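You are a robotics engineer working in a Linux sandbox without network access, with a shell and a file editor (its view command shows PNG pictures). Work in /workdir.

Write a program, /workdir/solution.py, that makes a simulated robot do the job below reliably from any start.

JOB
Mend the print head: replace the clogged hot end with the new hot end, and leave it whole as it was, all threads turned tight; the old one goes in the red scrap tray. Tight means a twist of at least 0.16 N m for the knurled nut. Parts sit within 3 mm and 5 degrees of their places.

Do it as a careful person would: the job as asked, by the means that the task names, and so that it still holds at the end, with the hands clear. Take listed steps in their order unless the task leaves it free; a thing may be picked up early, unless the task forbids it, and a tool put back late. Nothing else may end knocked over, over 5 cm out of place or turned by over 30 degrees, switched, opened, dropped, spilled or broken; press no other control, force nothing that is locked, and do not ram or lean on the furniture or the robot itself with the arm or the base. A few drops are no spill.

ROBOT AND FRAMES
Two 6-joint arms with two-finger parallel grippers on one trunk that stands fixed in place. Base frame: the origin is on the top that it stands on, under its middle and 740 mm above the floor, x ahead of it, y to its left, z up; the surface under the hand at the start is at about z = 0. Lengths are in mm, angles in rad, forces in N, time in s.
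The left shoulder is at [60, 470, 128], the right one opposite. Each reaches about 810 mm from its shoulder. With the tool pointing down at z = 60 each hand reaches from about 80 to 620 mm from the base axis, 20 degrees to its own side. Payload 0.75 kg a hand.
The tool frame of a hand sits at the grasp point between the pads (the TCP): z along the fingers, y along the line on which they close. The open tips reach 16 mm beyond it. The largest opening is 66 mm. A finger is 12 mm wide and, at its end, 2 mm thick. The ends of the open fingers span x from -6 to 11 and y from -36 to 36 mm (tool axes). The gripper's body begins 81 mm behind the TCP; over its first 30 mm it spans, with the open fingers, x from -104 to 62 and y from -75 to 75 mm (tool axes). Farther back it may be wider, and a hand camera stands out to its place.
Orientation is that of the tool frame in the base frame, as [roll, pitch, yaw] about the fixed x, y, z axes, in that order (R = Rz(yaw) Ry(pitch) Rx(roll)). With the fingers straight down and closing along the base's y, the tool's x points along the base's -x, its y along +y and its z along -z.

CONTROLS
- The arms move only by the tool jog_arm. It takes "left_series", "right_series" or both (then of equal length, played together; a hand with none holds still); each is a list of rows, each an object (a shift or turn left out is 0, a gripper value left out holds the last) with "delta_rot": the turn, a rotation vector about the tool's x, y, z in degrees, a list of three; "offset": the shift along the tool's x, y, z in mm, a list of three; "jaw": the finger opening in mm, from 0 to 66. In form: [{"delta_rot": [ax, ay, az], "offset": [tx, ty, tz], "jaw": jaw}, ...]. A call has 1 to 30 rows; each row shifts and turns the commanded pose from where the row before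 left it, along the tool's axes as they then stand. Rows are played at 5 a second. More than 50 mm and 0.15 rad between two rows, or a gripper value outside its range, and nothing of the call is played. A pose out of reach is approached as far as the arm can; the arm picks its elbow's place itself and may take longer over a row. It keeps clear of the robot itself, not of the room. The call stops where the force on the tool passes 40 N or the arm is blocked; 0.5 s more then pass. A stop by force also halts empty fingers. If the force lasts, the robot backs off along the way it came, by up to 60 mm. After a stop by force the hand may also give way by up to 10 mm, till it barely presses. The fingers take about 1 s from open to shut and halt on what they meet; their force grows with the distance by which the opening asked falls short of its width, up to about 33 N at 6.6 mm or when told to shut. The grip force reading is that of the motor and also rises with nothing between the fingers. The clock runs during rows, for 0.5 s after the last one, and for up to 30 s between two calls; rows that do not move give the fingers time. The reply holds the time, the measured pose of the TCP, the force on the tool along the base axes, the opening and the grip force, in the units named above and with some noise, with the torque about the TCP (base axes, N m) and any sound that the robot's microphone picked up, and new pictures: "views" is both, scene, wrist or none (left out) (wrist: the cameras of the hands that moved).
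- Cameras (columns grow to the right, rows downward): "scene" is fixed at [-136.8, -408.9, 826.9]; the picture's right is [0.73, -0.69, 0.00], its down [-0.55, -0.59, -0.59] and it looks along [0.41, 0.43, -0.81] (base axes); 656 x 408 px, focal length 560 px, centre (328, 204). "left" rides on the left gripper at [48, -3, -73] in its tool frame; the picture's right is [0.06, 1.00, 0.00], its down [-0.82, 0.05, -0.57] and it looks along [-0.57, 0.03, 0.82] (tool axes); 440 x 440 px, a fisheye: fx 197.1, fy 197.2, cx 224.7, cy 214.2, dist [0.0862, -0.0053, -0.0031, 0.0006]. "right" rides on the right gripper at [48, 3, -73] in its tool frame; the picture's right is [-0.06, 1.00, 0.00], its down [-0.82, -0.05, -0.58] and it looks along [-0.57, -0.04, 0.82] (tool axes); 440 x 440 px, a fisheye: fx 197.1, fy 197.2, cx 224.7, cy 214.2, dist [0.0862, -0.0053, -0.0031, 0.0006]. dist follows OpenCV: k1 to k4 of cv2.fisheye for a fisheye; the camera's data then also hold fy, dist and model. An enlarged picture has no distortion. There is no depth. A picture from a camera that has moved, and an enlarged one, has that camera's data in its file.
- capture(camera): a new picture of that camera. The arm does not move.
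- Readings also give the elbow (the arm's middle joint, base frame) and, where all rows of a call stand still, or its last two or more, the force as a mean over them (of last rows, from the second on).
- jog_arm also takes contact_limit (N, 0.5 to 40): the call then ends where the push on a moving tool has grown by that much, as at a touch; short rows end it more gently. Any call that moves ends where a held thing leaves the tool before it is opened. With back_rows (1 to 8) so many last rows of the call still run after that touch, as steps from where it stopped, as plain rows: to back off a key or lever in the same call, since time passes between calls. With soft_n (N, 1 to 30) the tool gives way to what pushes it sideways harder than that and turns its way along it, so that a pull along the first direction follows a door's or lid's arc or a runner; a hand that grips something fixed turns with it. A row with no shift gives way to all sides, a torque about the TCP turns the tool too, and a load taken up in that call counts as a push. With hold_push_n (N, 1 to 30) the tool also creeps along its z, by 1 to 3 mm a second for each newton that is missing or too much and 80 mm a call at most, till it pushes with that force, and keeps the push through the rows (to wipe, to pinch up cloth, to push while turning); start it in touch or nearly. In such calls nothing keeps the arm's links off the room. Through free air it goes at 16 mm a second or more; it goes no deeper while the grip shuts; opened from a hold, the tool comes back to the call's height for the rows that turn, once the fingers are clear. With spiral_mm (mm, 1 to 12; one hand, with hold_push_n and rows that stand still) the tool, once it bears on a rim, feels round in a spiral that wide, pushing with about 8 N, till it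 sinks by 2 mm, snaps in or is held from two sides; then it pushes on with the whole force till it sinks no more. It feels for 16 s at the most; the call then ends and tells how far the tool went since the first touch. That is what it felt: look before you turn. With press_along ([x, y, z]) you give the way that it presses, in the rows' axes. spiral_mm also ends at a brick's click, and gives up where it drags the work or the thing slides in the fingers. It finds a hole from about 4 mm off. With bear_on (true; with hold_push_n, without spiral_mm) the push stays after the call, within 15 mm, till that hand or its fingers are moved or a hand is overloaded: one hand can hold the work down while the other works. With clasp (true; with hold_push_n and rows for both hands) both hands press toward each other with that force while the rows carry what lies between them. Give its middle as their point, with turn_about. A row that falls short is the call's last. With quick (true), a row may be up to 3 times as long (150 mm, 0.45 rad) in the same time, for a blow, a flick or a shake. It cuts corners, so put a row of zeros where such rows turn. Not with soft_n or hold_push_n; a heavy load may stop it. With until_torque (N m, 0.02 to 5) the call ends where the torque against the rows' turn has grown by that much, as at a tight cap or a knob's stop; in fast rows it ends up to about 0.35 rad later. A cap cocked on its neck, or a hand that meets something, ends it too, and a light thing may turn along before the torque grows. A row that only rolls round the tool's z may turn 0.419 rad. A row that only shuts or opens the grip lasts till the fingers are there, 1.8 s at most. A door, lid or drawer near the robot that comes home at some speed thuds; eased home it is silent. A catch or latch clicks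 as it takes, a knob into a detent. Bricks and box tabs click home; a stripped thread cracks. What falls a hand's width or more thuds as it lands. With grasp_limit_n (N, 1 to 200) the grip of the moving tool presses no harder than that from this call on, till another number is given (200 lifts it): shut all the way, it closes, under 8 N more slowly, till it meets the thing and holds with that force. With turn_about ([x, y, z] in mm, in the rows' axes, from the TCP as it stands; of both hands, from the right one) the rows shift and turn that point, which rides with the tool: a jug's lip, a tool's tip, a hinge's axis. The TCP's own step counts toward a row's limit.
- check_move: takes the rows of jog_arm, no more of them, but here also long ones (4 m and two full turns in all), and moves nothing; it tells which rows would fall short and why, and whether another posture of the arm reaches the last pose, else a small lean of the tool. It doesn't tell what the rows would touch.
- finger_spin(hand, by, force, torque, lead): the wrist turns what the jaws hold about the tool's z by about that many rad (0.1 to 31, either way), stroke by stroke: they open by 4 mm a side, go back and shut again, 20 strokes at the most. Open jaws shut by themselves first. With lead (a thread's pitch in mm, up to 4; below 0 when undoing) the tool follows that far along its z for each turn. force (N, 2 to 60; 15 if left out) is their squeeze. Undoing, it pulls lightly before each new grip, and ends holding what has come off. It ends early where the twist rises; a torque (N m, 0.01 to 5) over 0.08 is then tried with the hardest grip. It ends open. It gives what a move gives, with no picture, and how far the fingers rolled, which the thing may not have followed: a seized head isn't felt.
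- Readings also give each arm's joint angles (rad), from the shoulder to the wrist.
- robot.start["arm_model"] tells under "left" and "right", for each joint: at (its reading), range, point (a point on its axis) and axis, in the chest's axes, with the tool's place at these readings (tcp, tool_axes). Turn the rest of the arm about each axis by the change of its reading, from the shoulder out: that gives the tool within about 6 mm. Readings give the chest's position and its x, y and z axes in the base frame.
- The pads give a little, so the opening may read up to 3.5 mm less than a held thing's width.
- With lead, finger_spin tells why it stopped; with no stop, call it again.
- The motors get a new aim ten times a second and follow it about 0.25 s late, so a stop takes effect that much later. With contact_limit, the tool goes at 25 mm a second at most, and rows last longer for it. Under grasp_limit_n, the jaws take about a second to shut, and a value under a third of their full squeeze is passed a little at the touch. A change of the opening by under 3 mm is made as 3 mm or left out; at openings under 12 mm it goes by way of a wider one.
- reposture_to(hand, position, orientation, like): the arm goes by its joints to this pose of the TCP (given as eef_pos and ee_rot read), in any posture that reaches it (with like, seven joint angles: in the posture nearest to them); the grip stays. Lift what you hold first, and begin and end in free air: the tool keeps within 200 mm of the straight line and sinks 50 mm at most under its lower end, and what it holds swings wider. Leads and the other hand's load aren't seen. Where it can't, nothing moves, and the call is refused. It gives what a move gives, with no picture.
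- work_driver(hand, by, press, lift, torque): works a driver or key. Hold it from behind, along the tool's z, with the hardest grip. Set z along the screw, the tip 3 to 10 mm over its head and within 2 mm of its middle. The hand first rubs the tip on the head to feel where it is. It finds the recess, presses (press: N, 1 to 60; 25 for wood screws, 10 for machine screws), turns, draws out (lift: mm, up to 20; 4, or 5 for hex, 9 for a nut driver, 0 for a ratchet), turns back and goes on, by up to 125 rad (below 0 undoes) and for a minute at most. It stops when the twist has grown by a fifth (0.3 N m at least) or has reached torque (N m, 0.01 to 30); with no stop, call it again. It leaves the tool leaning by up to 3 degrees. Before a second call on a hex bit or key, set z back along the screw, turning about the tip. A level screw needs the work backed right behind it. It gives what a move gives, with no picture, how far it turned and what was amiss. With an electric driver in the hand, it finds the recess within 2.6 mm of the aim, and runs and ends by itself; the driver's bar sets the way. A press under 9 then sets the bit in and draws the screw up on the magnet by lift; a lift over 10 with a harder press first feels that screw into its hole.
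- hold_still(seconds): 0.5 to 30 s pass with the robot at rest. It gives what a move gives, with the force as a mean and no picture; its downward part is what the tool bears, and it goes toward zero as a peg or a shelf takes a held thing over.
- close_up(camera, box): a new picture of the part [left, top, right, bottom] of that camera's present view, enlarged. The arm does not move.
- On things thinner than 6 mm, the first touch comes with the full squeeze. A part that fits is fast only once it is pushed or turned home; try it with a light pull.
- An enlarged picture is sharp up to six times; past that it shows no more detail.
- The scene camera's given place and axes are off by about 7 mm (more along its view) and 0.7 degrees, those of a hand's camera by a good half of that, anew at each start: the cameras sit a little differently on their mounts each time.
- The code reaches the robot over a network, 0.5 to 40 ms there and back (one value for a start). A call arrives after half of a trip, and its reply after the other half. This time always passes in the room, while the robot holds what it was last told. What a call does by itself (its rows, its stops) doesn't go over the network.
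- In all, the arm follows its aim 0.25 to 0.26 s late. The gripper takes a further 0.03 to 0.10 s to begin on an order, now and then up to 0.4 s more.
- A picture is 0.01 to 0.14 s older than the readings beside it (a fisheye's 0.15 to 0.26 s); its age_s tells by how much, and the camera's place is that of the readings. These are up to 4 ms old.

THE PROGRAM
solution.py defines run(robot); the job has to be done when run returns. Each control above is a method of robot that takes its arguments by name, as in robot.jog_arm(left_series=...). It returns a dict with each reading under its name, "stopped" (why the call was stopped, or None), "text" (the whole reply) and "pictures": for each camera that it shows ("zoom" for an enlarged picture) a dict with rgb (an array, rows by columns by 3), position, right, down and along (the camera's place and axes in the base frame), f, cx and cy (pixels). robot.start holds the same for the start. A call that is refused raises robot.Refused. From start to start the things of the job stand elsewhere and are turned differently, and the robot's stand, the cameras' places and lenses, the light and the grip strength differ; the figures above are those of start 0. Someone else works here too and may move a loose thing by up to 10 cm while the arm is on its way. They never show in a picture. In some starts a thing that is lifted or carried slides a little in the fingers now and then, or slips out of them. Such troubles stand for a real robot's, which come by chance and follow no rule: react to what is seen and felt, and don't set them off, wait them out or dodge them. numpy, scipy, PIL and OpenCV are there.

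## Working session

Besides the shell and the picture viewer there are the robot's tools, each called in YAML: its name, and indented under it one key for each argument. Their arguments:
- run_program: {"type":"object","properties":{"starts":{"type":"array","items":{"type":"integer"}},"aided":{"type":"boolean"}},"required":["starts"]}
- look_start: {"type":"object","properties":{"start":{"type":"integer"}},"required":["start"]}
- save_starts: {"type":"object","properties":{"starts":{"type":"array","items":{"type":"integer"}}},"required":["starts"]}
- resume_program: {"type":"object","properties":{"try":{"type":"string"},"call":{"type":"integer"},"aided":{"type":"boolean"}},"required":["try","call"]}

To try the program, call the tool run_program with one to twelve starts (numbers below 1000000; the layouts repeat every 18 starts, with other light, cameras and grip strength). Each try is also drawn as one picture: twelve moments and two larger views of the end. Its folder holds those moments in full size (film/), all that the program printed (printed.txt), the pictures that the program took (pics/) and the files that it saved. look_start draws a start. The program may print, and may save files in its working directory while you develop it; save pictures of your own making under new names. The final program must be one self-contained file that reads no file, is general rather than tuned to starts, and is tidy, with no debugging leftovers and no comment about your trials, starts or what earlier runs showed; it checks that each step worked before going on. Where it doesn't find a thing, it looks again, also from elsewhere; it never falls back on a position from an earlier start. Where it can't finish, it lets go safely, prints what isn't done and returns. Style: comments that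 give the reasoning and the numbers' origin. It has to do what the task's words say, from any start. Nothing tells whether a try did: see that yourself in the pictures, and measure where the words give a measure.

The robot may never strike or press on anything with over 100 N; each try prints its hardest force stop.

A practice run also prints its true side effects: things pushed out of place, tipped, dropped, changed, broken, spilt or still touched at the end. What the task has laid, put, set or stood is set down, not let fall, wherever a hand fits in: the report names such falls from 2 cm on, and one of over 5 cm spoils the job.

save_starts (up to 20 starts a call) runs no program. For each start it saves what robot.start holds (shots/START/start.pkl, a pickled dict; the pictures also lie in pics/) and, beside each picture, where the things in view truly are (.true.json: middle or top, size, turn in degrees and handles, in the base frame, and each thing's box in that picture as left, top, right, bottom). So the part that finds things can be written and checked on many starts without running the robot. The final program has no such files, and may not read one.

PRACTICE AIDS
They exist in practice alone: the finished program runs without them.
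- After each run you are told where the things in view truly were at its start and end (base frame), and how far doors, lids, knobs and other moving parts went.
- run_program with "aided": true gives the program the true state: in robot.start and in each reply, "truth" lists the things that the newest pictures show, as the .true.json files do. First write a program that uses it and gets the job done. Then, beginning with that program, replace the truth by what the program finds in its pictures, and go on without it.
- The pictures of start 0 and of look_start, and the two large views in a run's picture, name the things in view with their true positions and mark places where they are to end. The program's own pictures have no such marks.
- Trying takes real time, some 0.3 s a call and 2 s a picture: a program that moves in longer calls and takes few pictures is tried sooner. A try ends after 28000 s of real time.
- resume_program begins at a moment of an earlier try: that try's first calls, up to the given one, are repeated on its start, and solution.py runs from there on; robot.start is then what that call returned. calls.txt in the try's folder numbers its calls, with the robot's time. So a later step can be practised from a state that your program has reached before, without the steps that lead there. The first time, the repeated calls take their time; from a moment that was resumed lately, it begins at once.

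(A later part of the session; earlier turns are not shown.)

```bash
cd /workdir && cat src/e_arm.py src/f_bench.py
```

```text
# ---------------------------------------------------------------------------
# One arm with its camera. Its readings are some millimetres and degrees off,
# so every picture of the print head (which is screwed down) teaches a filter
# where the tool truly is. All poses handed to an arm are true ones.
# ---------------------------------------------------------------------------


class Trouble(Exception):
    """A step did not work."""


class Bumped(Trouble):
    """A move through what should be free air was stopped."""


class Unreachable(Trouble):
    """An arm can't get to a pose, or not without touching something."""


class Moved(Trouble):
    """A thing is no longer where it was."""


class Dropped(Trouble):
    """The held thing has left the fingers."""


class Arm:
    # Half the band in which friction holds each joint still, and how far
    # gravity pulls it off its aim (rad), from slow sweeps of the joints.
    FRICTION = np.array([4, 9, 8, 1.5, 1.5, 4]) * 1e-3
    SAG = np.array([0, 11, 11, 0, 0, 0]) * 1e-3
    # The filter's state: six joint offsets (rad), six joint bendings under the
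    # hand's weight, the arm's base (shift, turn), the camera's turn on its
    # mount, and a rest (shift, turn) that holds only near the present posture.
    DOUBT = np.r_[np.radians([2, 1.5, 1.5, 2, 2, 2]), np.radians([0.01, 0.6, 0.6, 1, 1, 0.01]),
                  spread((8, 8, 2), (0.2, 0.2, 1)), np.radians([0.5] * 3), spread(0.8, 0.2)]

    def __init__(self, robot, side):
        self.robot, self.side = robot, side
        self.chain = Chain(robot.start, side)
        self.unlearn()
        self.sag, self.way, self.travel = self.SAG.copy(), np.zeros(6), 0.0
        self.q = self.held = None
        self.note(robot.start)
        self.aim = self.chain.tool(self.q - self.SAG)
        self.lens = View(robot.start["pictures"][side])
        self.mount, self.calibrated = inv(self.reading) @ self.lens.told, False

    def unlearn(self):
        self.state, self.cover = np.zeros(len(self.DOUBT)), np.diag(self.DOUBT ** 2)

    def note(self, reply):
        """Takes in the readings. The pose is read more finely than the joints."""
        self.reply = reply
        self.reading = pose(Rotation.from_euler("xyz", reply[self.side + "_ee_rot"]).as_matrix(),
                            reply[self.side + "_eef_pos"])
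        q = np.array(reply[self.side + "_joint angles"])[Chain.READ] * self.chain.sign
        slopes = self.chain.jacobian(q) * np.array([1, 1, 1, 300, 300, 300])[:, None]
        miss = gap(self.chain.tool(q), self.reading) * [1, 1, 1, 300, 300, 300]
        q = q + np.linalg.solve(slopes.T @ slopes + 300 ** 2 * 0.1 * np.eye(6), slopes.T @ miss)
        if self.q is not None:
            self.travel += np.abs(q - self.q)[:5].max()
        self.q = q
        self.opening = reply[self.side + "_gripper_width"]
        self.force, self.torque = np.array(reply[self.side + "_force"]), np.array(reply[self.side + "_wrist_torque"])
        return reply

    def true_at(self, q, state=None):
        state = self.state if state is None else state
        weight_at = apply(self.chain.tool(q), (-15, 0, -110))
        lever = [f[:3, a] @ np.cross(weight_at - f[:3, 3], -Z) / 400
                 for f, a in zip(self.chain.frames(q), Chain.AXES)]
        tool = self.chain.tool(q + state[:6] + state[6:12] * lever)
        return moved(twist(state[12:18]) @ tool, state[21:27])

    @property
    def tool(self):
        return self.true_at(self.q)

    def camera_at(self, state):
        return self.true_at(self.q, state) @ self.mount @ twist(np.r_[0, 0, 0, state[18:21]])

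    @property
    def camera(self):
        return self.camera_at(self.state)

    @property
    def eye(self):
        """The camera's pose in the tool frame."""
        return inv(self.tool) @ self.camera

    def joints_for(self, target, near):
        """The readings at which the tool truly stands at target."""
        q, asked = near, target
        for _ in range(3):
            asked = moved(asked, gap(self.true_at(q), target)) if q is not near else moved(
                target, gap(self.true_at(q), self.chain.tool(q)))
            q = self.chain.nearest(asked, q)
            if q is None:
                raise Unreachable("a pose is out of the %s arm's reach" % self.side)
        return q

    def expect(self, place):
        """Where a thing at place should show in the camera, how that depends
        on the filter's state, and how sure it is (in the thing's axes)."""
        fade = np.exp(-self.travel / 0.3)
        keep = np.r_[np.ones(21), np.full(6, fade)]
        self.state, self.travel = self.state * keep, 0.0
        self.cover = self.cover * np.outer(keep, keep) + np.diag((1 - keep ** 2) * self.DOUBT ** 2)
        seen = inv(self.camera) @ place
        slopes = np.stack([untwist(inv(seen) @ inv(self.camera_at(self.state + 1e-4 * e)) @ place) / 1e-4
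                           for e in np.eye(len(self.state))], 1)
        return seen, slopes, np.sqrt(np.diag(slopes @ self.cover @ slopes.T))

    def learn(self, place, found):
        """A Kalman step from the fit of a thing that is known to be at place."""
        noise = np.linalg.inv(found.known + 1e-6 * np.eye(6)) + np.diag(spread(0.05, 0.05) ** 2)
        seen, slopes, _ = self.expect(place)
        # The play in the gears may have shifted since the last picture.
        self.cover[21:, 21:] += np.diag(spread(0.3, 0.05) ** 2)
        gain = self.cover @ slopes.T @ np.linalg.inv(slopes @ self.cover @ slopes.T + noise)
        before = self.state
        for _ in range(3):
            miss = untwist(inv(inv(self.camera) @ place) @ found.place)
            self.state = before + gain @ (miss + slopes @ (self.state - before))
        self.cover -= gain @ slopes @ self.cover

    # -- pictures

    def picture(self):
        return View(self.robot.capture(camera=self.side)["pictures"][self.side])

    def close_up(self, points, margin=8):
        """An enlarged picture around points that are given in the camera's
        frame. It has no distortion, so it is kept within 55 degrees (200 pixels)
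        of the lens's axis, where things are not drawn out too much."""
        whole = self.lens
        pixels = whole.pixels(points)
        low = np.clip(pixels.min(0) - margin, whole.centre - 190, whole.centre + 110)
        high = np.clip(pixels.max(0) + margin, low + 70, whole.centre + 190)
        box = [float(v) for v in (*low, *high)]
        return View(self.robot.close_up(camera=self.side, box=box)["pictures"]["zoom"])

    def in_the_way(self):
        """The hand as a body that hides things from its own camera."""
        return fingers(self.opening) + PALM, inv(self.eye)

    def calibrate(self):
        """Finds the camera's place on its mount from the outline of the finger
        tips, which are darker than anything behind them."""
        picture = self.robot.close_up(camera=self.side, box=[125, 110, 325, 310])["pictures"]["zoom"]
        view = View({**picture, "rgb": np.repeat(picture["rgb"].max(2, keepdims=True), 3, 2)})
        tips = fingers(self.opening, "black", -14)
        found = max((fit(view, tips, shift(z=depth) @ inv(self.mount), spread(4, 0.4), search=48)
                     for depth in (-8, -4, 0, 4, 8)), key=lambda f: f.share)
        if found.share > 0.8:
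            self.mount, self.calibrated = inv(found.place), True
            self.unlearn()

    # -- moves

    def play(self, aims, jaw=None, rest=0, **options):
        """Sends aims (poses as the arm reads them) as rows of jog_arm. Returns
        whether a stop that the options ask for came; any other is raised."""
        aims = list(aims) + [aims[-1]] * rest
        for first in range(0, len(aims), 30):
            way = [self.aim] + aims[first:first + 30]
            steps = [untwist(inv(a) @ b) for a, b in zip(way, way[1:])]
            rows = [{"offset": s[:3].round(4).tolist(), "delta_rot": np.degrees(s[3:]).round(5).tolist()} for s in steps]
            if jaw is not None:
                rows[0]["jaw"] = float(np.clip(jaw, 0, 66))
            try:
                stopped = self.note(self.robot.jog_arm(**{self.side + "_series": rows}, **options))["stopped"]
            except self.robot.Refused as refusal:
                raise Unreachable(str(refusal))
            self.aim = way[-1]
            if stopped:
                # After a stop the robot aims at where the tool is read or, after
                # a touch, at the nearest place on the line of the rows.
                line = [a @ twist(part * s) for a, s in zip(way, steps) for part in np.linspace(0, 1, 21)]
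                nearest = min(line, key=lambda aim: np.linalg.norm(aim[:3, 3] - self.reading[:3, 3]))
                self.aim, self.way = nearest if "row's line" in stopped else self.reading, np.zeros(6)
            self.feel_load()
            if stopped:
                if "as was asked" in stopped or "amount asked" in stopped:
                    return True
                raise Bumped(stopped)
        return False

    def feel_load(self):
        """Fingers that have shut 4 mm beyond a thing's width have lost it."""
        thing = self.held
        if thing and self.opening < thing.width - 4:
            thing.last_place, self.held = self.tool @ thing.grip, None
            raise Dropped("the %s slipped out of the fingers" % thing.name)

    def line(self, q, target, speed):
        """Postures, a row apart, on the straight line from posture q to target."""
        start, postures = self.true_at(q), []
        whole = gap(start, target)
        count = int(np.ceil(max(1e-3, np.linalg.norm(whole[:3]) * 5 / speed, np.linalg.norm(whole[3:]) / 0.11)))
        for k in range(1, count + 1):
            q = self.joints_for(moved(start, whole * k / count), q)
            postures.append(q)
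        return postures

    def arc(self, q, goal, speed):
        """Postures, a row apart, with all joints turning evenly from q to goal."""
        rates = np.array([self.chain.jacobian(p) @ (goal - q) for p in np.linspace(q, goal, 7)])
        count = np.ceil(max(1e-3, np.linalg.norm(rates[:, :3], axis=1).max() * 5 / speed,
                            np.linalg.norm(rates[:, 3:], axis=1).max() / 0.11))
        return list(np.linspace(q, goal, int(count) + 1)[1:])

    def follow(self, postures, jaw=None, rest=0, **options):
        """Each joint is aimed ahead by its friction and against its sag, so
        that the tool keeps to the way. What is left over corrects the sag."""
        begun, aims = self.q, []
        for before, q in zip([begun] + postures, postures):
            self.way = np.where(np.abs(q - before) > 0.0007, np.sign(q - before), self.way)
            aims.append(self.chain.tool(q + self.way * self.FRICTION - self.sag))
        if self.play(aims, jaw, rest, **options):
            return False
        left = self.q - postures[-1]
        if rest:
            self.sag += np.clip(left, -0.006, 0.006) * np.where(np.abs(postures[-1] - begun) > 0.004, 0.7, 0)
        return True

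    def go(self, target, speed=60, jaw=None, rest=1, **options):
        """A straight move at speed mm/s; false if a touch ended it."""
        return self.follow(self.line(self.q, target, speed), jaw, rest, **options)

    def press(self, target):
        """A slow move that may end on something. The arm is soft, some 1.5 N for
        each mm that it stays behind; what is left over here is not its sag."""
        sag = self.sag.copy()
        self.go(target, speed=25, rest=2)
        self.sag = sag

    def settle(self, target, point=(0, 0, 0), across=0.7, along=1.5, tries=6):
        """Nudges the joints until a point that rides with the tool is within
        across and along (mm, level and upright) of where target puts it."""
        for attempt in range(tries + 1):
            miss = apply(target, point) - apply(self.tool, point)
            tilt = np.degrees(np.linalg.norm(gap(self.tool, target)[3:]))
            done = np.hypot(*miss[:2]) < across and abs(miss[2]) < along and tilt < 1.0
            if done or attempt == tries:
                return done
            # The wrist has little friction, so the last millimetre or two are
            # left to it: half a degree of tilt does no harm.
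            whole = self.joints_for(target, self.q) - self.q
            slopes = self.chain.jacobian(self.q)
            slopes[:3] += np.cross(slopes[3:].T, target[:3, :3] @ np.array(point, float)).T
            weight = np.r_[1 / across, 1 / across, 1 / along, [1 / np.radians(0.7)] * 3]
            stiff = np.where(np.sign(whole) == self.way, 60, 30000 * self.FRICTION)
            heavy = slopes * weight[:, None]
            # Each move scatters by 0.5 mm, so only three quarters of a miss are made up.
            step = 0.75 * np.linalg.solve(heavy.T @ heavy + np.diag(stiff ** 2.0), heavy.T @ heavy @ whole)
            way = np.where(np.abs(step) > 0.0008, np.sign(step), self.way)
            aim = self.chain.nearest(self.aim, self.q) + step + 0.7 * (way - self.way) * self.FRICTION
            self.way = way
            self.play([self.chain.tool(aim)], rest=1)

    def relax(self):
        """Takes back half of the lead against friction; a joint that keeps it
        all creeps on by some millimetres while the hand rolls."""
        self.play([self.chain.tool(self.chain.nearest(self.aim, self.q) - 0.5 * self.way * self.FRICTION)])
        self.way = 0.5 * self.way

    def roll(self, to, step=23, rest=1, **options):
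        """Turns the last joint alone to an angle; 23 degrees is about the most for a row."""
        degrees = to - np.degrees(self.chain.nearest(self.aim, self.q)[5])
        count = int(np.ceil(abs(degrees) / step + 1e-6))
        aims = [self.aim @ turn("z", degrees * (k + 1) / count) for k in range(count)]
        return self.play(aims, rest=rest, **options)

    def jaws(self, opening):
        self.play([self.aim], opening, rest=2)
        return self.opening


# ---------------------------------------------------------------------------
# The bench: what stands where, and how it is found.
# ---------------------------------------------------------------------------


def levelled(place):
    """The same place and heading, flat on the table."""
    return shift(*place[:2, 3]) @ turn("z", heading(place[:3, 0]))


def corners(solids, place):
    return apply(place, np.vstack([s.corners for s in solids]))


def head_guesses(view, camera):
    """Places for the print head: two orange patches as far apart as its nuts.
    Each pair comes twice, since the rail may be on either side."""
    nuts = [points.mean(0) for points, area in view.patches(camera, "orange", 121) if 250 < area < 1400]
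    return [shift(*(a + b)[:2] / 2) @ turn("z", heading(a - b) - 90) for a in nuts for b in nuts
            if abs(np.linalg.norm(a - b) - 56) < 9 and np.linalg.norm(a[:2]) < 550]


def bare_table(view, camera):
    """The pixels that show bare table: wide, smooth areas of about the colour
    of the widest. Shadows have soft edges and so belong to it; paper is a third
    brighter and is cut off by its own edge."""
    soft = cv2.GaussianBlur(view.tones, (0, 0), 1.0)
    edges = np.sqrt(sum(np.sum(np.gradient(soft * [3, 1, 1], axis=k) ** 2, 2) for k in (0, 1)))
    pixels = np.stack(np.meshgrid(*map(np.arange, view.size)), -1)
    near = view.holds(pixels, 3) & (np.linalg.norm(view.on_level(camera, pixels, 0) - (220, 0, 0), axis=2) < 520)
    grey = near & (np.linalg.norm(soft[..., 1:], axis=2) < 0.4) & (view.smooth.min(2) > 40)
    if not grey.any():
        return grey
    smooth = grey & (edges < max(0.03, 3.5 * np.percentile(edges[grey], 30)))
    labels, count = ndimage.label(ndimage.binary_opening(smooth, np.ones((3, 3))))
    if not count:
        return smooth
    numbers = np.arange(1, count + 1)
    sizes = ndimage.sum(smooth, labels, numbers)
    tones = np.stack([ndimage.median(soft[..., k], labels, numbers) for k in range(3)], 1)
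    off = tones - tones[np.argmax(sizes)]
    alike = (off[:, 0] > -0.2) & (off[:, 0] < 0.08) & (np.linalg.norm(off[:, 1:], axis=1) < 0.09)
    return ndimage.binary_dilation(np.r_[False, alike & (sizes > 400)][labels], iterations=2)


class Thing:
    """A loose part. Its place is None while it is lost; grip is its pose in the
    tool frame while it is held, and width the opening that holds it."""

    # How far a guess from a picture may be off, in the part's own axes.
    DOUBT = spread((4, 4, 2), (1, 1, 5))

    def __init__(self, name, solids):
        self.name, self.solids = name, solids
        self.points = sprinkle(solids, 8)
        self.place = self.last_place = self.grip = None
        self.width = 0.0


def long_way(points):
    """The level pose of the smallest rectangle round some points, x along it."""
    (x, y), (length, width), degrees = cv2.minAreaRect(np.float32(points[:, :2]))
    return shift(x, y) @ turn("z", degrees + 90 * (length < width))


class Tray(Thing):
    def guesses(self, view, camera):
        return [long_way(points) for points, area in view.patches(camera, "red", 28) if area > 5000]


class Extruder(Thing):
    def guesses(self, view, camera):
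        return [long_way(points) @ turn("z", way) for points, area in view.patches(camera, "teal", 31)
                if 1800 < area < 5500 for way in (90, -90)]


class Nut(Thing):
    DOUBT = spread((4, 4, 1), (0.3, 0.3, 0.1))

    def guesses(self, view, camera):
        return [shift(*points.mean(0)[:2]) for points, area in view.patches(camera, "orange", 11) if 300 < area < 1000]


class HotEnd(Thing):
    DOUBT = spread((3, 4, 4), (6, 4, 0.1))

    def guesses(self, view, camera):
        """From each blue patch of a sock's size, the likeliest ways for the rest.
        On the table it rests on flange and fins, 84 degrees from upright; it
        is steeper where it leans on something."""
        found = []
        for points, area in view.patches(camera, "blue", 10):
            if 60 < area < 520:
                ways = [shift(*points.mean(0)) @ turn("z", azimuth) @ turn("y", tilt) @ shift(z=44)
                        for azimuth in range(0, 360, 15) for tilt in (84,)]
                found += sorted(ways, key=lambda w: -merit(view, self.solids, inv(camera) @ w))[:2]
        return found


class Bench:
    """The print head, the loose parts, the leaflet and a map of the table."""

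    CELL, CORNER = 4.0, np.array([-40.0, -480.0])
    UNSEEN, FREE, TAKEN = 0, 1, 2
    # What else lies on the table (the parts of another kit) is about this high.
    CLUTTER = 35.0

    def __init__(self):
        self.head, self.leaflet, self.kept = None, [], []
        self.nuts = [Nut("knurled nut", NUT), Nut("knurled nut", NUT)]
        self.extruder, self.tray = Extruder("extruder", EXTRUDER), Tray("scrap tray", TRAY)
        self.old, self.new = HotEnd("clogged hot end", CLOGGED), HotEnd("new hot end", HOT_END)
        self.things = self.nuts + [self.extruder, self.tray, self.old, self.new]
        self.map = np.zeros((150, 225), int)
        self.cells = np.stack(np.meshgrid(*map(np.arange, self.map.shape), [0], indexing="ij"), -1)[:, :, 0] * self.CELL
        self.cells[..., :2] += self.CORNER
        self.to_clutter = np.full(self.map.shape, 99.0)

    def seat(self, thing):
        """Where a part sits in the whole print head."""
        if thing in self.nuts:
            return self.head @ shift(0, STUD * (2 * self.nuts.index(thing) - 1), DECK + 33)
        return self.head @ shift(z=DECK)

    def seated(self, thing):
        """Whether a part is within 2 mm and 3 degrees of its seat; a nut may
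        be anywhere on its thread. Only the extruder has a front."""
        if thing.place is None:
            return False
        off = inv(self.seat(thing)) @ thing.place
        return (np.hypot(*off[:2, 3]) < 2 and -2 < off[2, 3] < (THREAD + 2 if thing in self.nuts else 2)
                and angle_between(off[:3, 2], Z) < 3 and (thing is not self.extruder or abs(heading(off[:3, 0])) < 3))

    def under(self, thing):
        """What a thing may lie in, and so is no obstacle to handling it."""
        return [self.tray] if thing is self.old else []

    def bodies(self, without=()):
        """Solids and place of all that stands still."""
        fixed = [(TRUNK, np.eye(4))] + self.leaflet
        if self.head is not None and "head" not in without:
            fixed += [(FRAME, self.head), (STAND, self.head)]
        return fixed + [(t.solids, t.place) for t in self.things if t.place is not None and t not in without]

    def seen_by(self, arm, without=()):
        """The same in an arm's camera, with the hand and what it holds."""
        bodies = [(solids, inv(arm.camera) @ place) for solids, place in self.bodies(without)] + [arm.in_the_way()]
        if arm.held and arm.held not in without:
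            bodies.append((arm.held.solids, inv(arm.eye) @ arm.held.grip))
        return bodies

    def on_map(self, values, points):
        index = np.round((points[..., :2] - self.CORNER) / self.CELL).astype(int)
        return values[tuple(np.moveaxis(np.clip(index, 0, np.array(self.map.shape) - 1), -1, 0))]

    def chart(self, arm, view):
        """Enters in the map what a picture shows of the table."""
        points = apply(inv(arm.camera), self.cells)
        pixels = view.pixels(points)
        bare = view.read(bare_table(view, arm.camera).astype(np.float32), pixels) > 0.5
        stuff, _ = first_hit(self.seen_by(arm), unit(points.reshape(-1, 3)))
        # Known things and the hand hide the table, give or take three cells.
        hidden = ndimage.binary_dilation((stuff != "table").reshape(self.map.shape), iterations=3)
        # Rays over 50 degrees from upright would draw small things out too far.
        steep = np.linalg.norm(self.cells[..., :2] - arm.camera[:2, 3], axis=2) < 1.2 * arm.camera[2, 3]
        shown = view.holds(pixels, 8) & steep
        self.map[shown & ~hidden & ~bare] = self.TAKEN
        self.map[shown & bare & (stuff == "table").reshape(self.map.shape)] = self.FREE
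        self.tidy()

    def tidy(self):
        """Strikes from the map all specks, and the patches that lie wholly within
        28 mm of known things: those are their own shadows and fringes."""
        patches, _ = ndimage.label(ndimage.binary_opening(self.map == self.TAKEN, np.ones((2, 2))))
        apart = self.distance(self.cells[patches > 0] + 10 * Z, self.bodies()) > 28
        taken = np.isin(patches, patches[patches > 0][apart])
        self.map[(self.map == self.TAKEN) & ~taken] = self.UNSEEN
        self.to_clutter = np.minimum(ndimage.distance_transform_edt(~taken) * self.CELL, 99.0)

    def put(self, thing, place):
        """Notes a thing's place; clutter that the map had there was the thing."""
        thing.place = thing.last_place = place
        level = self.cells[self.map == self.TAKEN] + apply(place, thing.points.mean(0))[2] * Z
        self.map[self.map == self.TAKEN] = np.where(self.distance(level, [(thing.solids, place)]) < 12, self.UNSEEN, self.TAKEN)
        self.tidy()

    def find_leaflet(self):
        """The leaflet, an A3 sheet, stands behind the head and leans away from it.
        Its foot is the longest line with free table before it and none behind."""
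        depths, along = np.arange(50, 420, 2.0), np.arange(-600, 600, self.CELL)
        lines = np.stack(np.meshgrid(depths, along, [0], indexing="ij"), -1)[:, :, 0]
        most = 25
        for degrees in range(-36, 37):
            frame = self.head @ turn("z", degrees)
            state = self.on_map(self.map, apply(frame, lines))
            free, taken = state == self.FREE, state == self.TAKEN
            # 4 and 8 mm before a line, and 4 and 24 mm behind it.
            foot = np.sum(free[:-16] & free[2:-14] & taken[6:-10] & taken[16:], 1)
            row = np.argmax(ndimage.gaussian_filter1d(foot.astype(float), 1)) + 4
            if foot[row - 4] > most:
                most, covered = foot[row - 4], (1.0 * taken - free)[row + 4:row + 14].mean(0)
                # The map has every edge two pixels, here 6 mm, too far out.
                place = frame @ shift(depths[row] + 6)
        if most > 25:
            # Where an end of it is hidden, all places that fit as well are kept clear.
            score = np.convolve(covered, np.ones(int(SHEET / self.CELL)), "same")
            middles = along[score > score.max() - 2]
            ends = middles.min() - SHEET / 2, middles.max() + SHEET / 2
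            self.leaflet = [([Solid("label", *[[(x, y, z) for x, z in LEAFLET] for y in ends], traced=False)], place)]
            self.map[self.distance(self.cells, self.leaflet) < 10] = self.UNSEEN
            self.tidy()

    @staticmethod
    def distance(points, bodies):
        """From each point to the nearest body; a little short near edges."""
        nearest = np.full(points.shape[:-1], np.inf)
        for solids, place in bodies:
            local = apply(inv(place), points)
            for solid in solids:
                nearest = np.minimum(nearest, (local @ solid.normals.T - solid.offsets).max(-1))
        return nearest

    def off_trunk(self, points):
        return self.distance(points, [(TRUNK, np.eye(4))]).min()

    def room(self, points, without=()):
        """The least distance of some points from all that is on the table."""
        clutter = np.maximum(self.on_map(self.to_clutter, points), points[:, 2] - self.CLUTTER)
        return min(self.distance(points, self.bodies(without)).min(), clutter.min())

    def free_spots(self, radius):
        """Places on the table, seen to be bare, for a thing of some radius: the
        roomiest first and, of like ones, those near the print head. The strip
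        along the table's edge is left out; the lane beside the head, where a hand
        comes in level, and the ground round the new hot end come last."""
        cells = self.cells[::3, ::3].reshape(-1, 3)
        seen = ndimage.distance_transform_edt(self.map == self.FREE)[::3, ::3].ravel() * self.CELL
        room = np.minimum(seen + 10, self.distance(cells + 5 * Z, self.bodies() + self.kept)) - radius
        x, y, _ = apply(inv(self.head), cells).T
        score = np.minimum(room, 35) - 0.05 * np.hypot(x, y) - 25 * (x > -75 - radius)
        if self.new.place is not None:
            score += np.minimum(self.distance(cells + 14 * Z, [(HOT_END, self.new.place)]) - radius, 55)
        good = (room > 14) & (cells[:, 0] > 45 + radius) & (np.hypot(x, y) < 340) & (cells[:, 0] < 430)
        return [shift(*cell) for cell in cells[good][np.argsort(-score[good])]]

    # -- looking

    def sight_head(self, arm, view=None):
        """Teaches an arm where it is from a picture of the print head."""
        seen, _, doubt = arm.expect(self.head)
        parts = [self.extruder] if self.seated(self.extruder) else []
        solids = FRAME + (placed(EXTRUDER, inv(self.head) @ self.extruder.place) if parts else [])
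        view = view or arm.close_up(corners(solids, seen))
        reach = 2.5 * np.linalg.norm(doubt[:3]) * view.focal[0] / np.linalg.norm(seen[:3, 3])
        found = fit(view, solids, seen, 2 * doubt + spread(1, 0.3), self.seen_by(arm, parts + ["head"]),
                    search=min(3 * round(reach / 3), 60) if reach > 9 else 0)
        if found.share < 0.55 or found.count < 40:
            return False
        arm.learn(self.head, found)
        return True

    def measure(self, arm, thing, place, doubt):
        """Fits a thing that is near place in an enlarged picture."""
        seen = inv(arm.camera) @ place
        view = arm.close_up(corners(thing.solids, seen), margin=14)
        others = self.seen_by(arm, [thing])
        found = max((fit(view, thing.solids, seen, doubt, others, search) for search in (0, 48)), key=lambda f: f.merit)
        found.place = arm.camera @ found.place
        return found

    def spot(self, arm, view, thing):
        """Searches a whole picture for a thing, and notes its place if it is there."""
        others, fits = self.seen_by(arm, [thing]), []
        for guess in thing.guesses(view, arm.camera):
            middle = apply(guess, thing.points.mean(0))[None]
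            if np.linalg.norm(middle) < 560 and self.distance(middle, self.bodies([thing, self.tray]))[0] > 3:
                fits.append(fit(view, thing.solids, inv(arm.camera) @ guess, thing.DOUBT, others, reaches=(5, 3, 3)))
        for rough in sorted(fits, key=lambda f: -f.share)[:3]:
            if rough.share > 0.5:
                found = self.measure(arm, thing, arm.camera @ rough.place, thing.DOUBT)
                if found.share > 0.6 and found.count > 30:
                    self.put(thing, found.place)
                    return True
        return False
```

```bash
cd /workdir && cat src/g_hands.py
```

```text
# ---------------------------------------------------------------------------
# Handling: ways through free air, finding, picking up and setting down.
# ---------------------------------------------------------------------------


# The middle of the pads, in the tool frame.
PAD = np.array([3.0, 0.0, 9.0])


class Grasp:
    """A tool pose in a thing's frame, the thing's width there, the opening for
    the way in, and how much room (mm) it is worth to use a better one."""

    def __init__(self, tool, width, opening, cost=0.0):
        self.tool, self.width, self.opening, self.cost = tool, width, opening, cost


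class Hands:
    HOVER = 70.0
    # Tool places from which a wrist camera overlooks the work, best first.
    LOOKOUTS = [("right", (200, -150, 260)), ("left", (210, 150, 260)), ("right", (270, -20, 240)),
                ("left", (300, 110, 250)), ("right", (150, -20, 240)), ("right", (260, -250, 240))]

    def __init__(self, robot):
        self.arms = {side: Arm(robot, side) for side in ("right", "left")}
        self.right = self.arms["right"]
        self.bench = Bench()
        self.working = None

    # -- ways

    def outline(self, arm, opening=None):
        """Points on a hand and its load, in the tool frame."""
        points = hand_points(round(arm.opening if opening is None else opening))
        return np.vstack([points, apply(arm.held.grip, arm.held.points)]) if arm.held else points

    def ease(self, arm, q):
        """How far (mm) a posture is from a bad one: the upper arm at the wall,
        which is 525 mm to the right of the print head; the arm folded back over
        its own base; a wrist so straight that it can't follow rows."""
        wall = -565 if self.bench.head is None else self.bench.head[1, 3] - 525
        elbow = arm.chain.shoulder[1] + arm.chain.upper * np.sin(q[1]) * np.sin(q[0])
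        return min(elbow - wall, 300 * (q[1] + 0.85), 300 * (q[4] - 0.2))

    def posture(self, arm, target):
        """The posture for a tool pose, with 30 mm of ease and 0.12 rad left in each joint."""
        return next((q for q in arm.chain.postures(target, 0.12) if self.ease(arm, q) > 30), None)

    def column(self, arm, q):
        """A posture and those straight above it, 20 mm apart, while they are easy."""
        foot, postures = arm.true_at(q), [q]
        for rise in np.arange(20, 360 - foot[2, 3], 20):
            try:
                above = arm.joints_for(shift(z=rise) @ foot, postures[-1])
            except Unreachable:
                break
            if self.ease(arm, above) < min(20, self.ease(arm, q)) or np.abs(above - postures[-1]).max() > 0.3:
                break
            postures.append(above)
        return postures

    def hubs(self, arm, ends):
        """Postures to pass through: over the print head, where there is room to
        roll, and over the ends of a way, but well out from the trunk."""
        places = [arm.true_at(q)[:2, 3] for q in ends]
        places = [(max(x, 200), y) for x, y in places] + ([] if self.bench.head is None else [self.bench.head[:2, 3]])
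        found = [self.posture(arm, shift(x, y, z) @ DOWN) for x, y in places for z in (130, 200, 270)]
        return [np.r_[q[:5], end[5]] for q in found if q is not None for end in ends]

    def route(self, arm, goal, free):
        """The quickest chain of postures to goal: straight up, across by turning
        the joints evenly, and straight down. A link is only tested once it is on
        the quickest chain that is left."""
        up, down = self.column(arm, arm.q), self.column(arm, goal)[::-1]
        nodes = np.array(up + self.hubs(arm, [arm.q, goal]) + down)
        cost = 0.3 + np.linalg.norm((nodes[:, None] - nodes) * [2, 2, 2, 1, 1, 1], axis=2)
        blocked = [not free(q) for q in nodes]
        cost[blocked] = cost[:, blocked] = 0
        passed = {(k, k + 1) for k in [*range(len(up) - 1), *range(len(nodes) - len(down), len(nodes) - 1)]}
        for link in passed:
            cost[link] = 0.1
        while True:
            before, chain = dijkstra(cost, indices=0, return_predecessors=True)[1], [len(nodes) - 1]
            if before[-1] < 0:
                raise Unreachable("the %s arm finds no free way" % arm.side)
            while chain[0]:
                chain.insert(0, before[chain[0]])
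            for a, b in zip(chain, chain[1:]):
                if (a, b) not in passed and not all(map(free, arm.arc(nodes[a], nodes[b], 100))):
                    cost[a, b] = 0
                    break
                passed.add((a, b))
            else:
                return list(nodes[chain])

    def travel(self, arm, target, jaw=None, speed=150):
        """Takes a hand to target, passing everything by 15 mm and the trunk, whose
        place is less well known, by 25. The other hand makes room."""
        if self.working not in (None, arm):
            self.rest(self.working)
        self.working = arm
        goal = self.posture(arm, target)
        if goal is None:
            raise Unreachable("a pose is out of the %s arm's reach" % arm.side)
        goal, points = arm.joints_for(target, goal), self.outline(arm, max(arm.opening, jaw or 0))
        ease = min(15, self.ease(arm, arm.q) - 3, self.ease(arm, goal) - 3)

        def free(q):
            passing = apply(arm.true_at(q), points)
            return (self.ease(arm, q) > ease and passing[:, 2].min() > 15 and self.bench.room(passing) > 15
                    and self.bench.off_trunk(passing) > 25)

        chain = self.route(arm, goal, free)
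        way = [q for a, b in zip(chain, chain[1:]) for q in arm.arc(a, b, speed)]
        # The fingers open only once they are clear.
        clear = next((k for k, q in enumerate(way) if jaw is None or free(q)), 0)
        if clear:
            arm.follow(way[:clear])
        arm.follow(way[clear:], jaw, rest=2)

    def rest(self, arm):
        """Takes an arm off the work, to above the leaflets and to its own side."""
        self.working = None
        self.travel(arm, shift(380, np.sign(arm.chain.shoulder[1]) * 420, 320) @ DOWN, speed=200)
        self.working = None

    # -- finding

    def look_from(self, side, place):
        arm = self.arms[side]
        self.travel(arm, shift(*place) @ DOWN, jaw=66, speed=200)
        if not arm.calibrated:
            arm.calibrate()
        return arm, arm.picture()

    def find_head(self, arm, view):
        bench, fits = self.bench, []
        seats = [shift(0, side * STUD, DECK + 33) for side in (1, -1)]
        whole = FRAME + placed(EXTRUDER, shift(z=DECK)) + placed(NUT, seats[0]) + placed(NUT, seats[1])
        for guess in head_guesses(view, arm.camera):
            fits.append(fit(view, whole, inv(arm.camera) @ guess, spread(8, 4), [arm.in_the_way()], search=9))
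        found = max(fits, key=lambda f: f.share, default=None)
        if found is None or found.share < 0.7:
            return False
        # The picture tells how the camera is tilted; with that known, the
        # head's place is taken anew and the arm's base is put back on its own.
        bench.head = levelled(arm.camera @ found.place)
        arm.learn(bench.head, found)
        bench.head = levelled(inv(twist(arm.state[12:18] * [1, 1, 0, 0, 0, 1])) @ bench.head)
        arm.state[[12, 13, 17]] = 0
        for thing in bench.nuts + [bench.extruder, bench.old]:
            thing.place = bench.seat(thing)
        return True

    def survey(self):
        """Finds the print head, the tray, the new hot end and the leaflet."""
        bench, sides, found = self.bench, set(), False
        self.rest(self.arms["left"])
        for side, place in self.LOOKOUTS:
            arm, view = self.look_from(side, place)
            if bench.head is None and not self.find_head(arm, view):
                continue
            bench.sight_head(arm, view)
            bench.sight_head(arm)
            for thing in (bench.tray, bench.new):
                if thing.place is None:
                    bench.spot(arm, view, thing)
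            bench.chart(arm, view)
            sides.add(side)
            found = self.right.calibrated and bench.tray.place is not None and bench.new.place is not None
            if found and len(sides) == 2 and self.arms["left"].calibrated:
                break
        if not found:
            raise Trouble("the print head, the scrap tray or the new hot end is not to be seen")
        bench.find_leaflet()

    def find(self, thing):
        """Looks for a thing from above where it was last, then from all lookouts."""
        thing.place, views = None, list(self.LOOKOUTS)
        if thing.last_place is not None:
            x, y, _ = apply(thing.last_place, thing.points.mean(0))
            sides = sorted(self.arms, key=lambda side: self.arms[side] is not self.working)
            views = [(side, (np.clip(x + 20, 150, 290), y, 200)) for side in sides] + views
        for side, place in views:
            try:
                arm, view = self.look_from(side, place)
            except Unreachable:
                continue
            self.bench.sight_head(arm, view)
            if self.bench.spot(arm, view, thing):
                self.bench.chart(arm, view)
                return
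        raise Trouble("the %s is not to be seen" % thing.name)

    # -- picking up

    def way_in(self, arm, thing, place, grasp):
        """The least room that a hand has on its way to a grasp; none if the arm
        doesn't reach. The finger tips may come within a millimetre of the table.
        Room at the trunk counts a third, since its place is less well known."""
        ways = [place @ grasp.tool @ shift(z=-back) for back in (0, 15, 35, self.HOVER)]
        if any(self.posture(arm, tool) is None for tool in ways[::3]):
            return -np.inf
        points = np.vstack([apply(tool, hand_points(grasp.opening)) for tool in ways])
        return min(self.bench.room(points, [thing, *self.bench.under(thing)]), 2 * points[:, 2].min(),
                   self.bench.off_trunk(points) / 3)

    def choose(self, thing, place, grasps, arms, spare=2):
        """The arm and grasp with the most room (up to 8 mm) for their cost, or
        None if no hand would pass with so many mm to spare."""
        best, choice = -np.inf, None
        for grasp in sorted(grasps, key=lambda g: g.cost):
            for arm in (arm for arm in arms if arm.calibrated):
                worth = (arm is self.working) - grasp.cost
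                if worth + 8 > best:
                    room = self.way_in(arm, thing, place, grasp)
                    if room > spare and worth + min(room, 8) > best:
                        best, choice = worth + min(room, 8), (arm, grasp)
        return choice

    def approach(self, arm, thing, grasp):
        """Brings the open fingers round a thing, looking at it twice on the way.
        False if it is no longer where it was."""
        bench = self.bench
        self.travel(arm, thing.place @ grasp.tool @ shift(z=-self.HOVER), jaw=grasp.opening)
        for back in (22, 0):
            if bench.seated(thing):
                if not bench.sight_head(arm):
                    raise Trouble("the print head is not to be made out")
            else:
                found = bench.measure(arm, thing, thing.place, thing.DOUBT)
                strayed = np.abs(apply(found.place, thing.points) - apply(thing.place, thing.points)).max()
                if found.share < 0.55:
                    thing.place = None
                    return False
                bench.put(thing, found.place)
                if strayed > 12 or self.way_in(arm, thing, thing.place, grasp) < 0.5:
                    return False
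            target = thing.place @ grasp.tool @ shift(z=-back)
            if not back:
                arm.settle(target @ shift(z=-22), PAD, 1.2, 2.5, tries=4)
            if not arm.go(target, **({} if back else {"contact_limit": 18})):
                arm.go(target @ shift(z=-30))
                return False
        arm.settle(target, PAD, 1.0, 1.0)
        return True

    def take(self, arm, thing, grasp):
        """Notes that the shut fingers hold a thing. They have centred it and
        turned it square to themselves; the rest is as it lay."""
        off = untwist(inv(arm.tool) @ thing.place @ grasp.tool) * [1, 0, 1, 0, 1, 0]
        thing.grip, thing.width = twist(off) @ inv(grasp.tool), grasp.width
        thing.last_place, thing.place, arm.held = thing.place, None, thing

    def pick(self, thing, grasps, arms, lift=30):
        """Picks a thing up and returns the arm that holds it."""
        for _ in range(6):
            if thing.place is None:
                self.find(thing)
            choice = self.choose(thing, thing.place, grasps, arms)
            if choice is None:
                thing.place = None
                raise Unreachable("there is no room to grip the %s" % thing.name)
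            arm, grasp = choice
            try:
                if not self.approach(arm, thing, grasp):
                    continue
            except Unreachable:
                grasps = [g for g in grasps if np.linalg.norm(gap(g.tool, grasp.tool)[3:]) > 0.3]
                continue
            if abs(arm.jaws(0) - grasp.width) < 2.5:
                self.take(arm, thing, grasp)
                if not arm.go(shift(z=lift) @ arm.tool, speed=40, contact_limit=25):
                    raise Bumped("the %s is caught on something" % thing.name)
                return arm
            arm.jaws(grasp.opening)
            arm.go(arm.tool @ shift(z=-self.HOVER))
        raise Trouble("the %s can't be gripped" % thing.name)

    def check_grip(self, arm):
        """Measures how the held thing sits. It may have stayed, have slid along
        the pads, or have also turned about the line on which they close. One
        camera sees that turn poorly, so a freer fit has to be clearly better."""
        thing, pad = arm.held, shift(*PAD)
        solids, seen = placed(thing.solids, inv(pad) @ thing.grip), inv(arm.eye) @ pad
        view = arm.close_up(corners(solids, seen), margin=20)
        others = self.bench.seen_by(arm, [thing])
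        fits = [(1.0, fit(view, solids, seen, spread(0.3, 0.3), others, reaches=(5, 3, 3))),
                (0.95, fit(view, solids, seen, spread((3, 0.3, 2), 0.5), others, search=30, reaches=(5, 3, 3)))]
        fits += [(0.8, fit(view, solids, seen @ turn("y", way), spread((3, 0.3, 3), (0.5, 5, 0.5)), others, search=30))
                 for way in (0, 10, -10)]
        found = max(fits, key=lambda pair: pair[0] * pair[1].merit)[1]
        if found.share < 0.45:
            return False
        thing.grip = arm.eye @ found.place @ inv(pad) @ thing.grip
        return True

    # -- setting down

    def release(self, arm, back=45):
        thing = arm.held
        thing.place = thing.last_place = arm.tool @ thing.grip
        arm.held, here = None, arm.tool
        arm.jaws(thing.width + 14)
        arm.go(here @ shift(z=-back))

    def fits(self, arm, thing, grip, place):
        """Whether a hand can set a thing down at a place and let go of it, 8 mm
        from all else and 25 mm from the trunk, whose place is less well known."""
        bench = self.bench
        tools = [shift(z=rise) @ place @ inv(grip) for rise in (0, self.HOVER, 25)]
        if any(self.posture(arm, tool) is None for tool in tools[:2]):
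            return False
        points = np.vstack([hand_points(round(thing.width + 14)), apply(grip, thing.points)])
        return (bench.off_trunk(apply(tools[0], points)) > 25
                and all(bench.room(apply(tool, points), [thing, *bench.under(thing)]) > 8 for tool in tools))

    def lay(self, arm, places):
        """Sets the held thing down on the first of some places (a function that
        lists them anew from the map) that the hand can reach and that is still
        free when it gets there."""
        thing, bench = arm.held, self.bench

        def fits(place):
            return self.fits(arm, thing, thing.grip, place)

        for _ in range(5):
            place = next(filter(fits, places()), None)
            if place is None:
                break
            self.travel(arm, shift(z=self.HOVER) @ place @ inv(thing.grip), speed=120)
            view, planned = arm.picture(), place
            for tray in bench.under(thing):
                within = inv(tray.place) @ place
                if not bench.spot(arm, view, tray):
                    raise Moved("the scrap tray has gone")
                place = tray.place @ within
            bench.chart(arm, view)
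            self.check_grip(arm)
            if np.linalg.norm(gap(planned, place)[:3]) > 15 or not fits(place):
                continue
            tool = place @ inv(thing.grip)
            arm.go(shift(z=10) @ tool)
            arm.settle(shift(z=10) @ tool, PAD, 2.0, 1.5, tries=3)
            # The arm is soft: it has touched down once it stays behind its aim.
            for depth in (2, 5, 8, 11):
                arm.press(shift(z=-depth) @ tool)
                if arm.tool[2, 3] > tool[2, 3] - depth + 1.5:
                    break
            self.release(arm)
            return
        raise Trouble("there is no free place for the %s" % thing.name)
```

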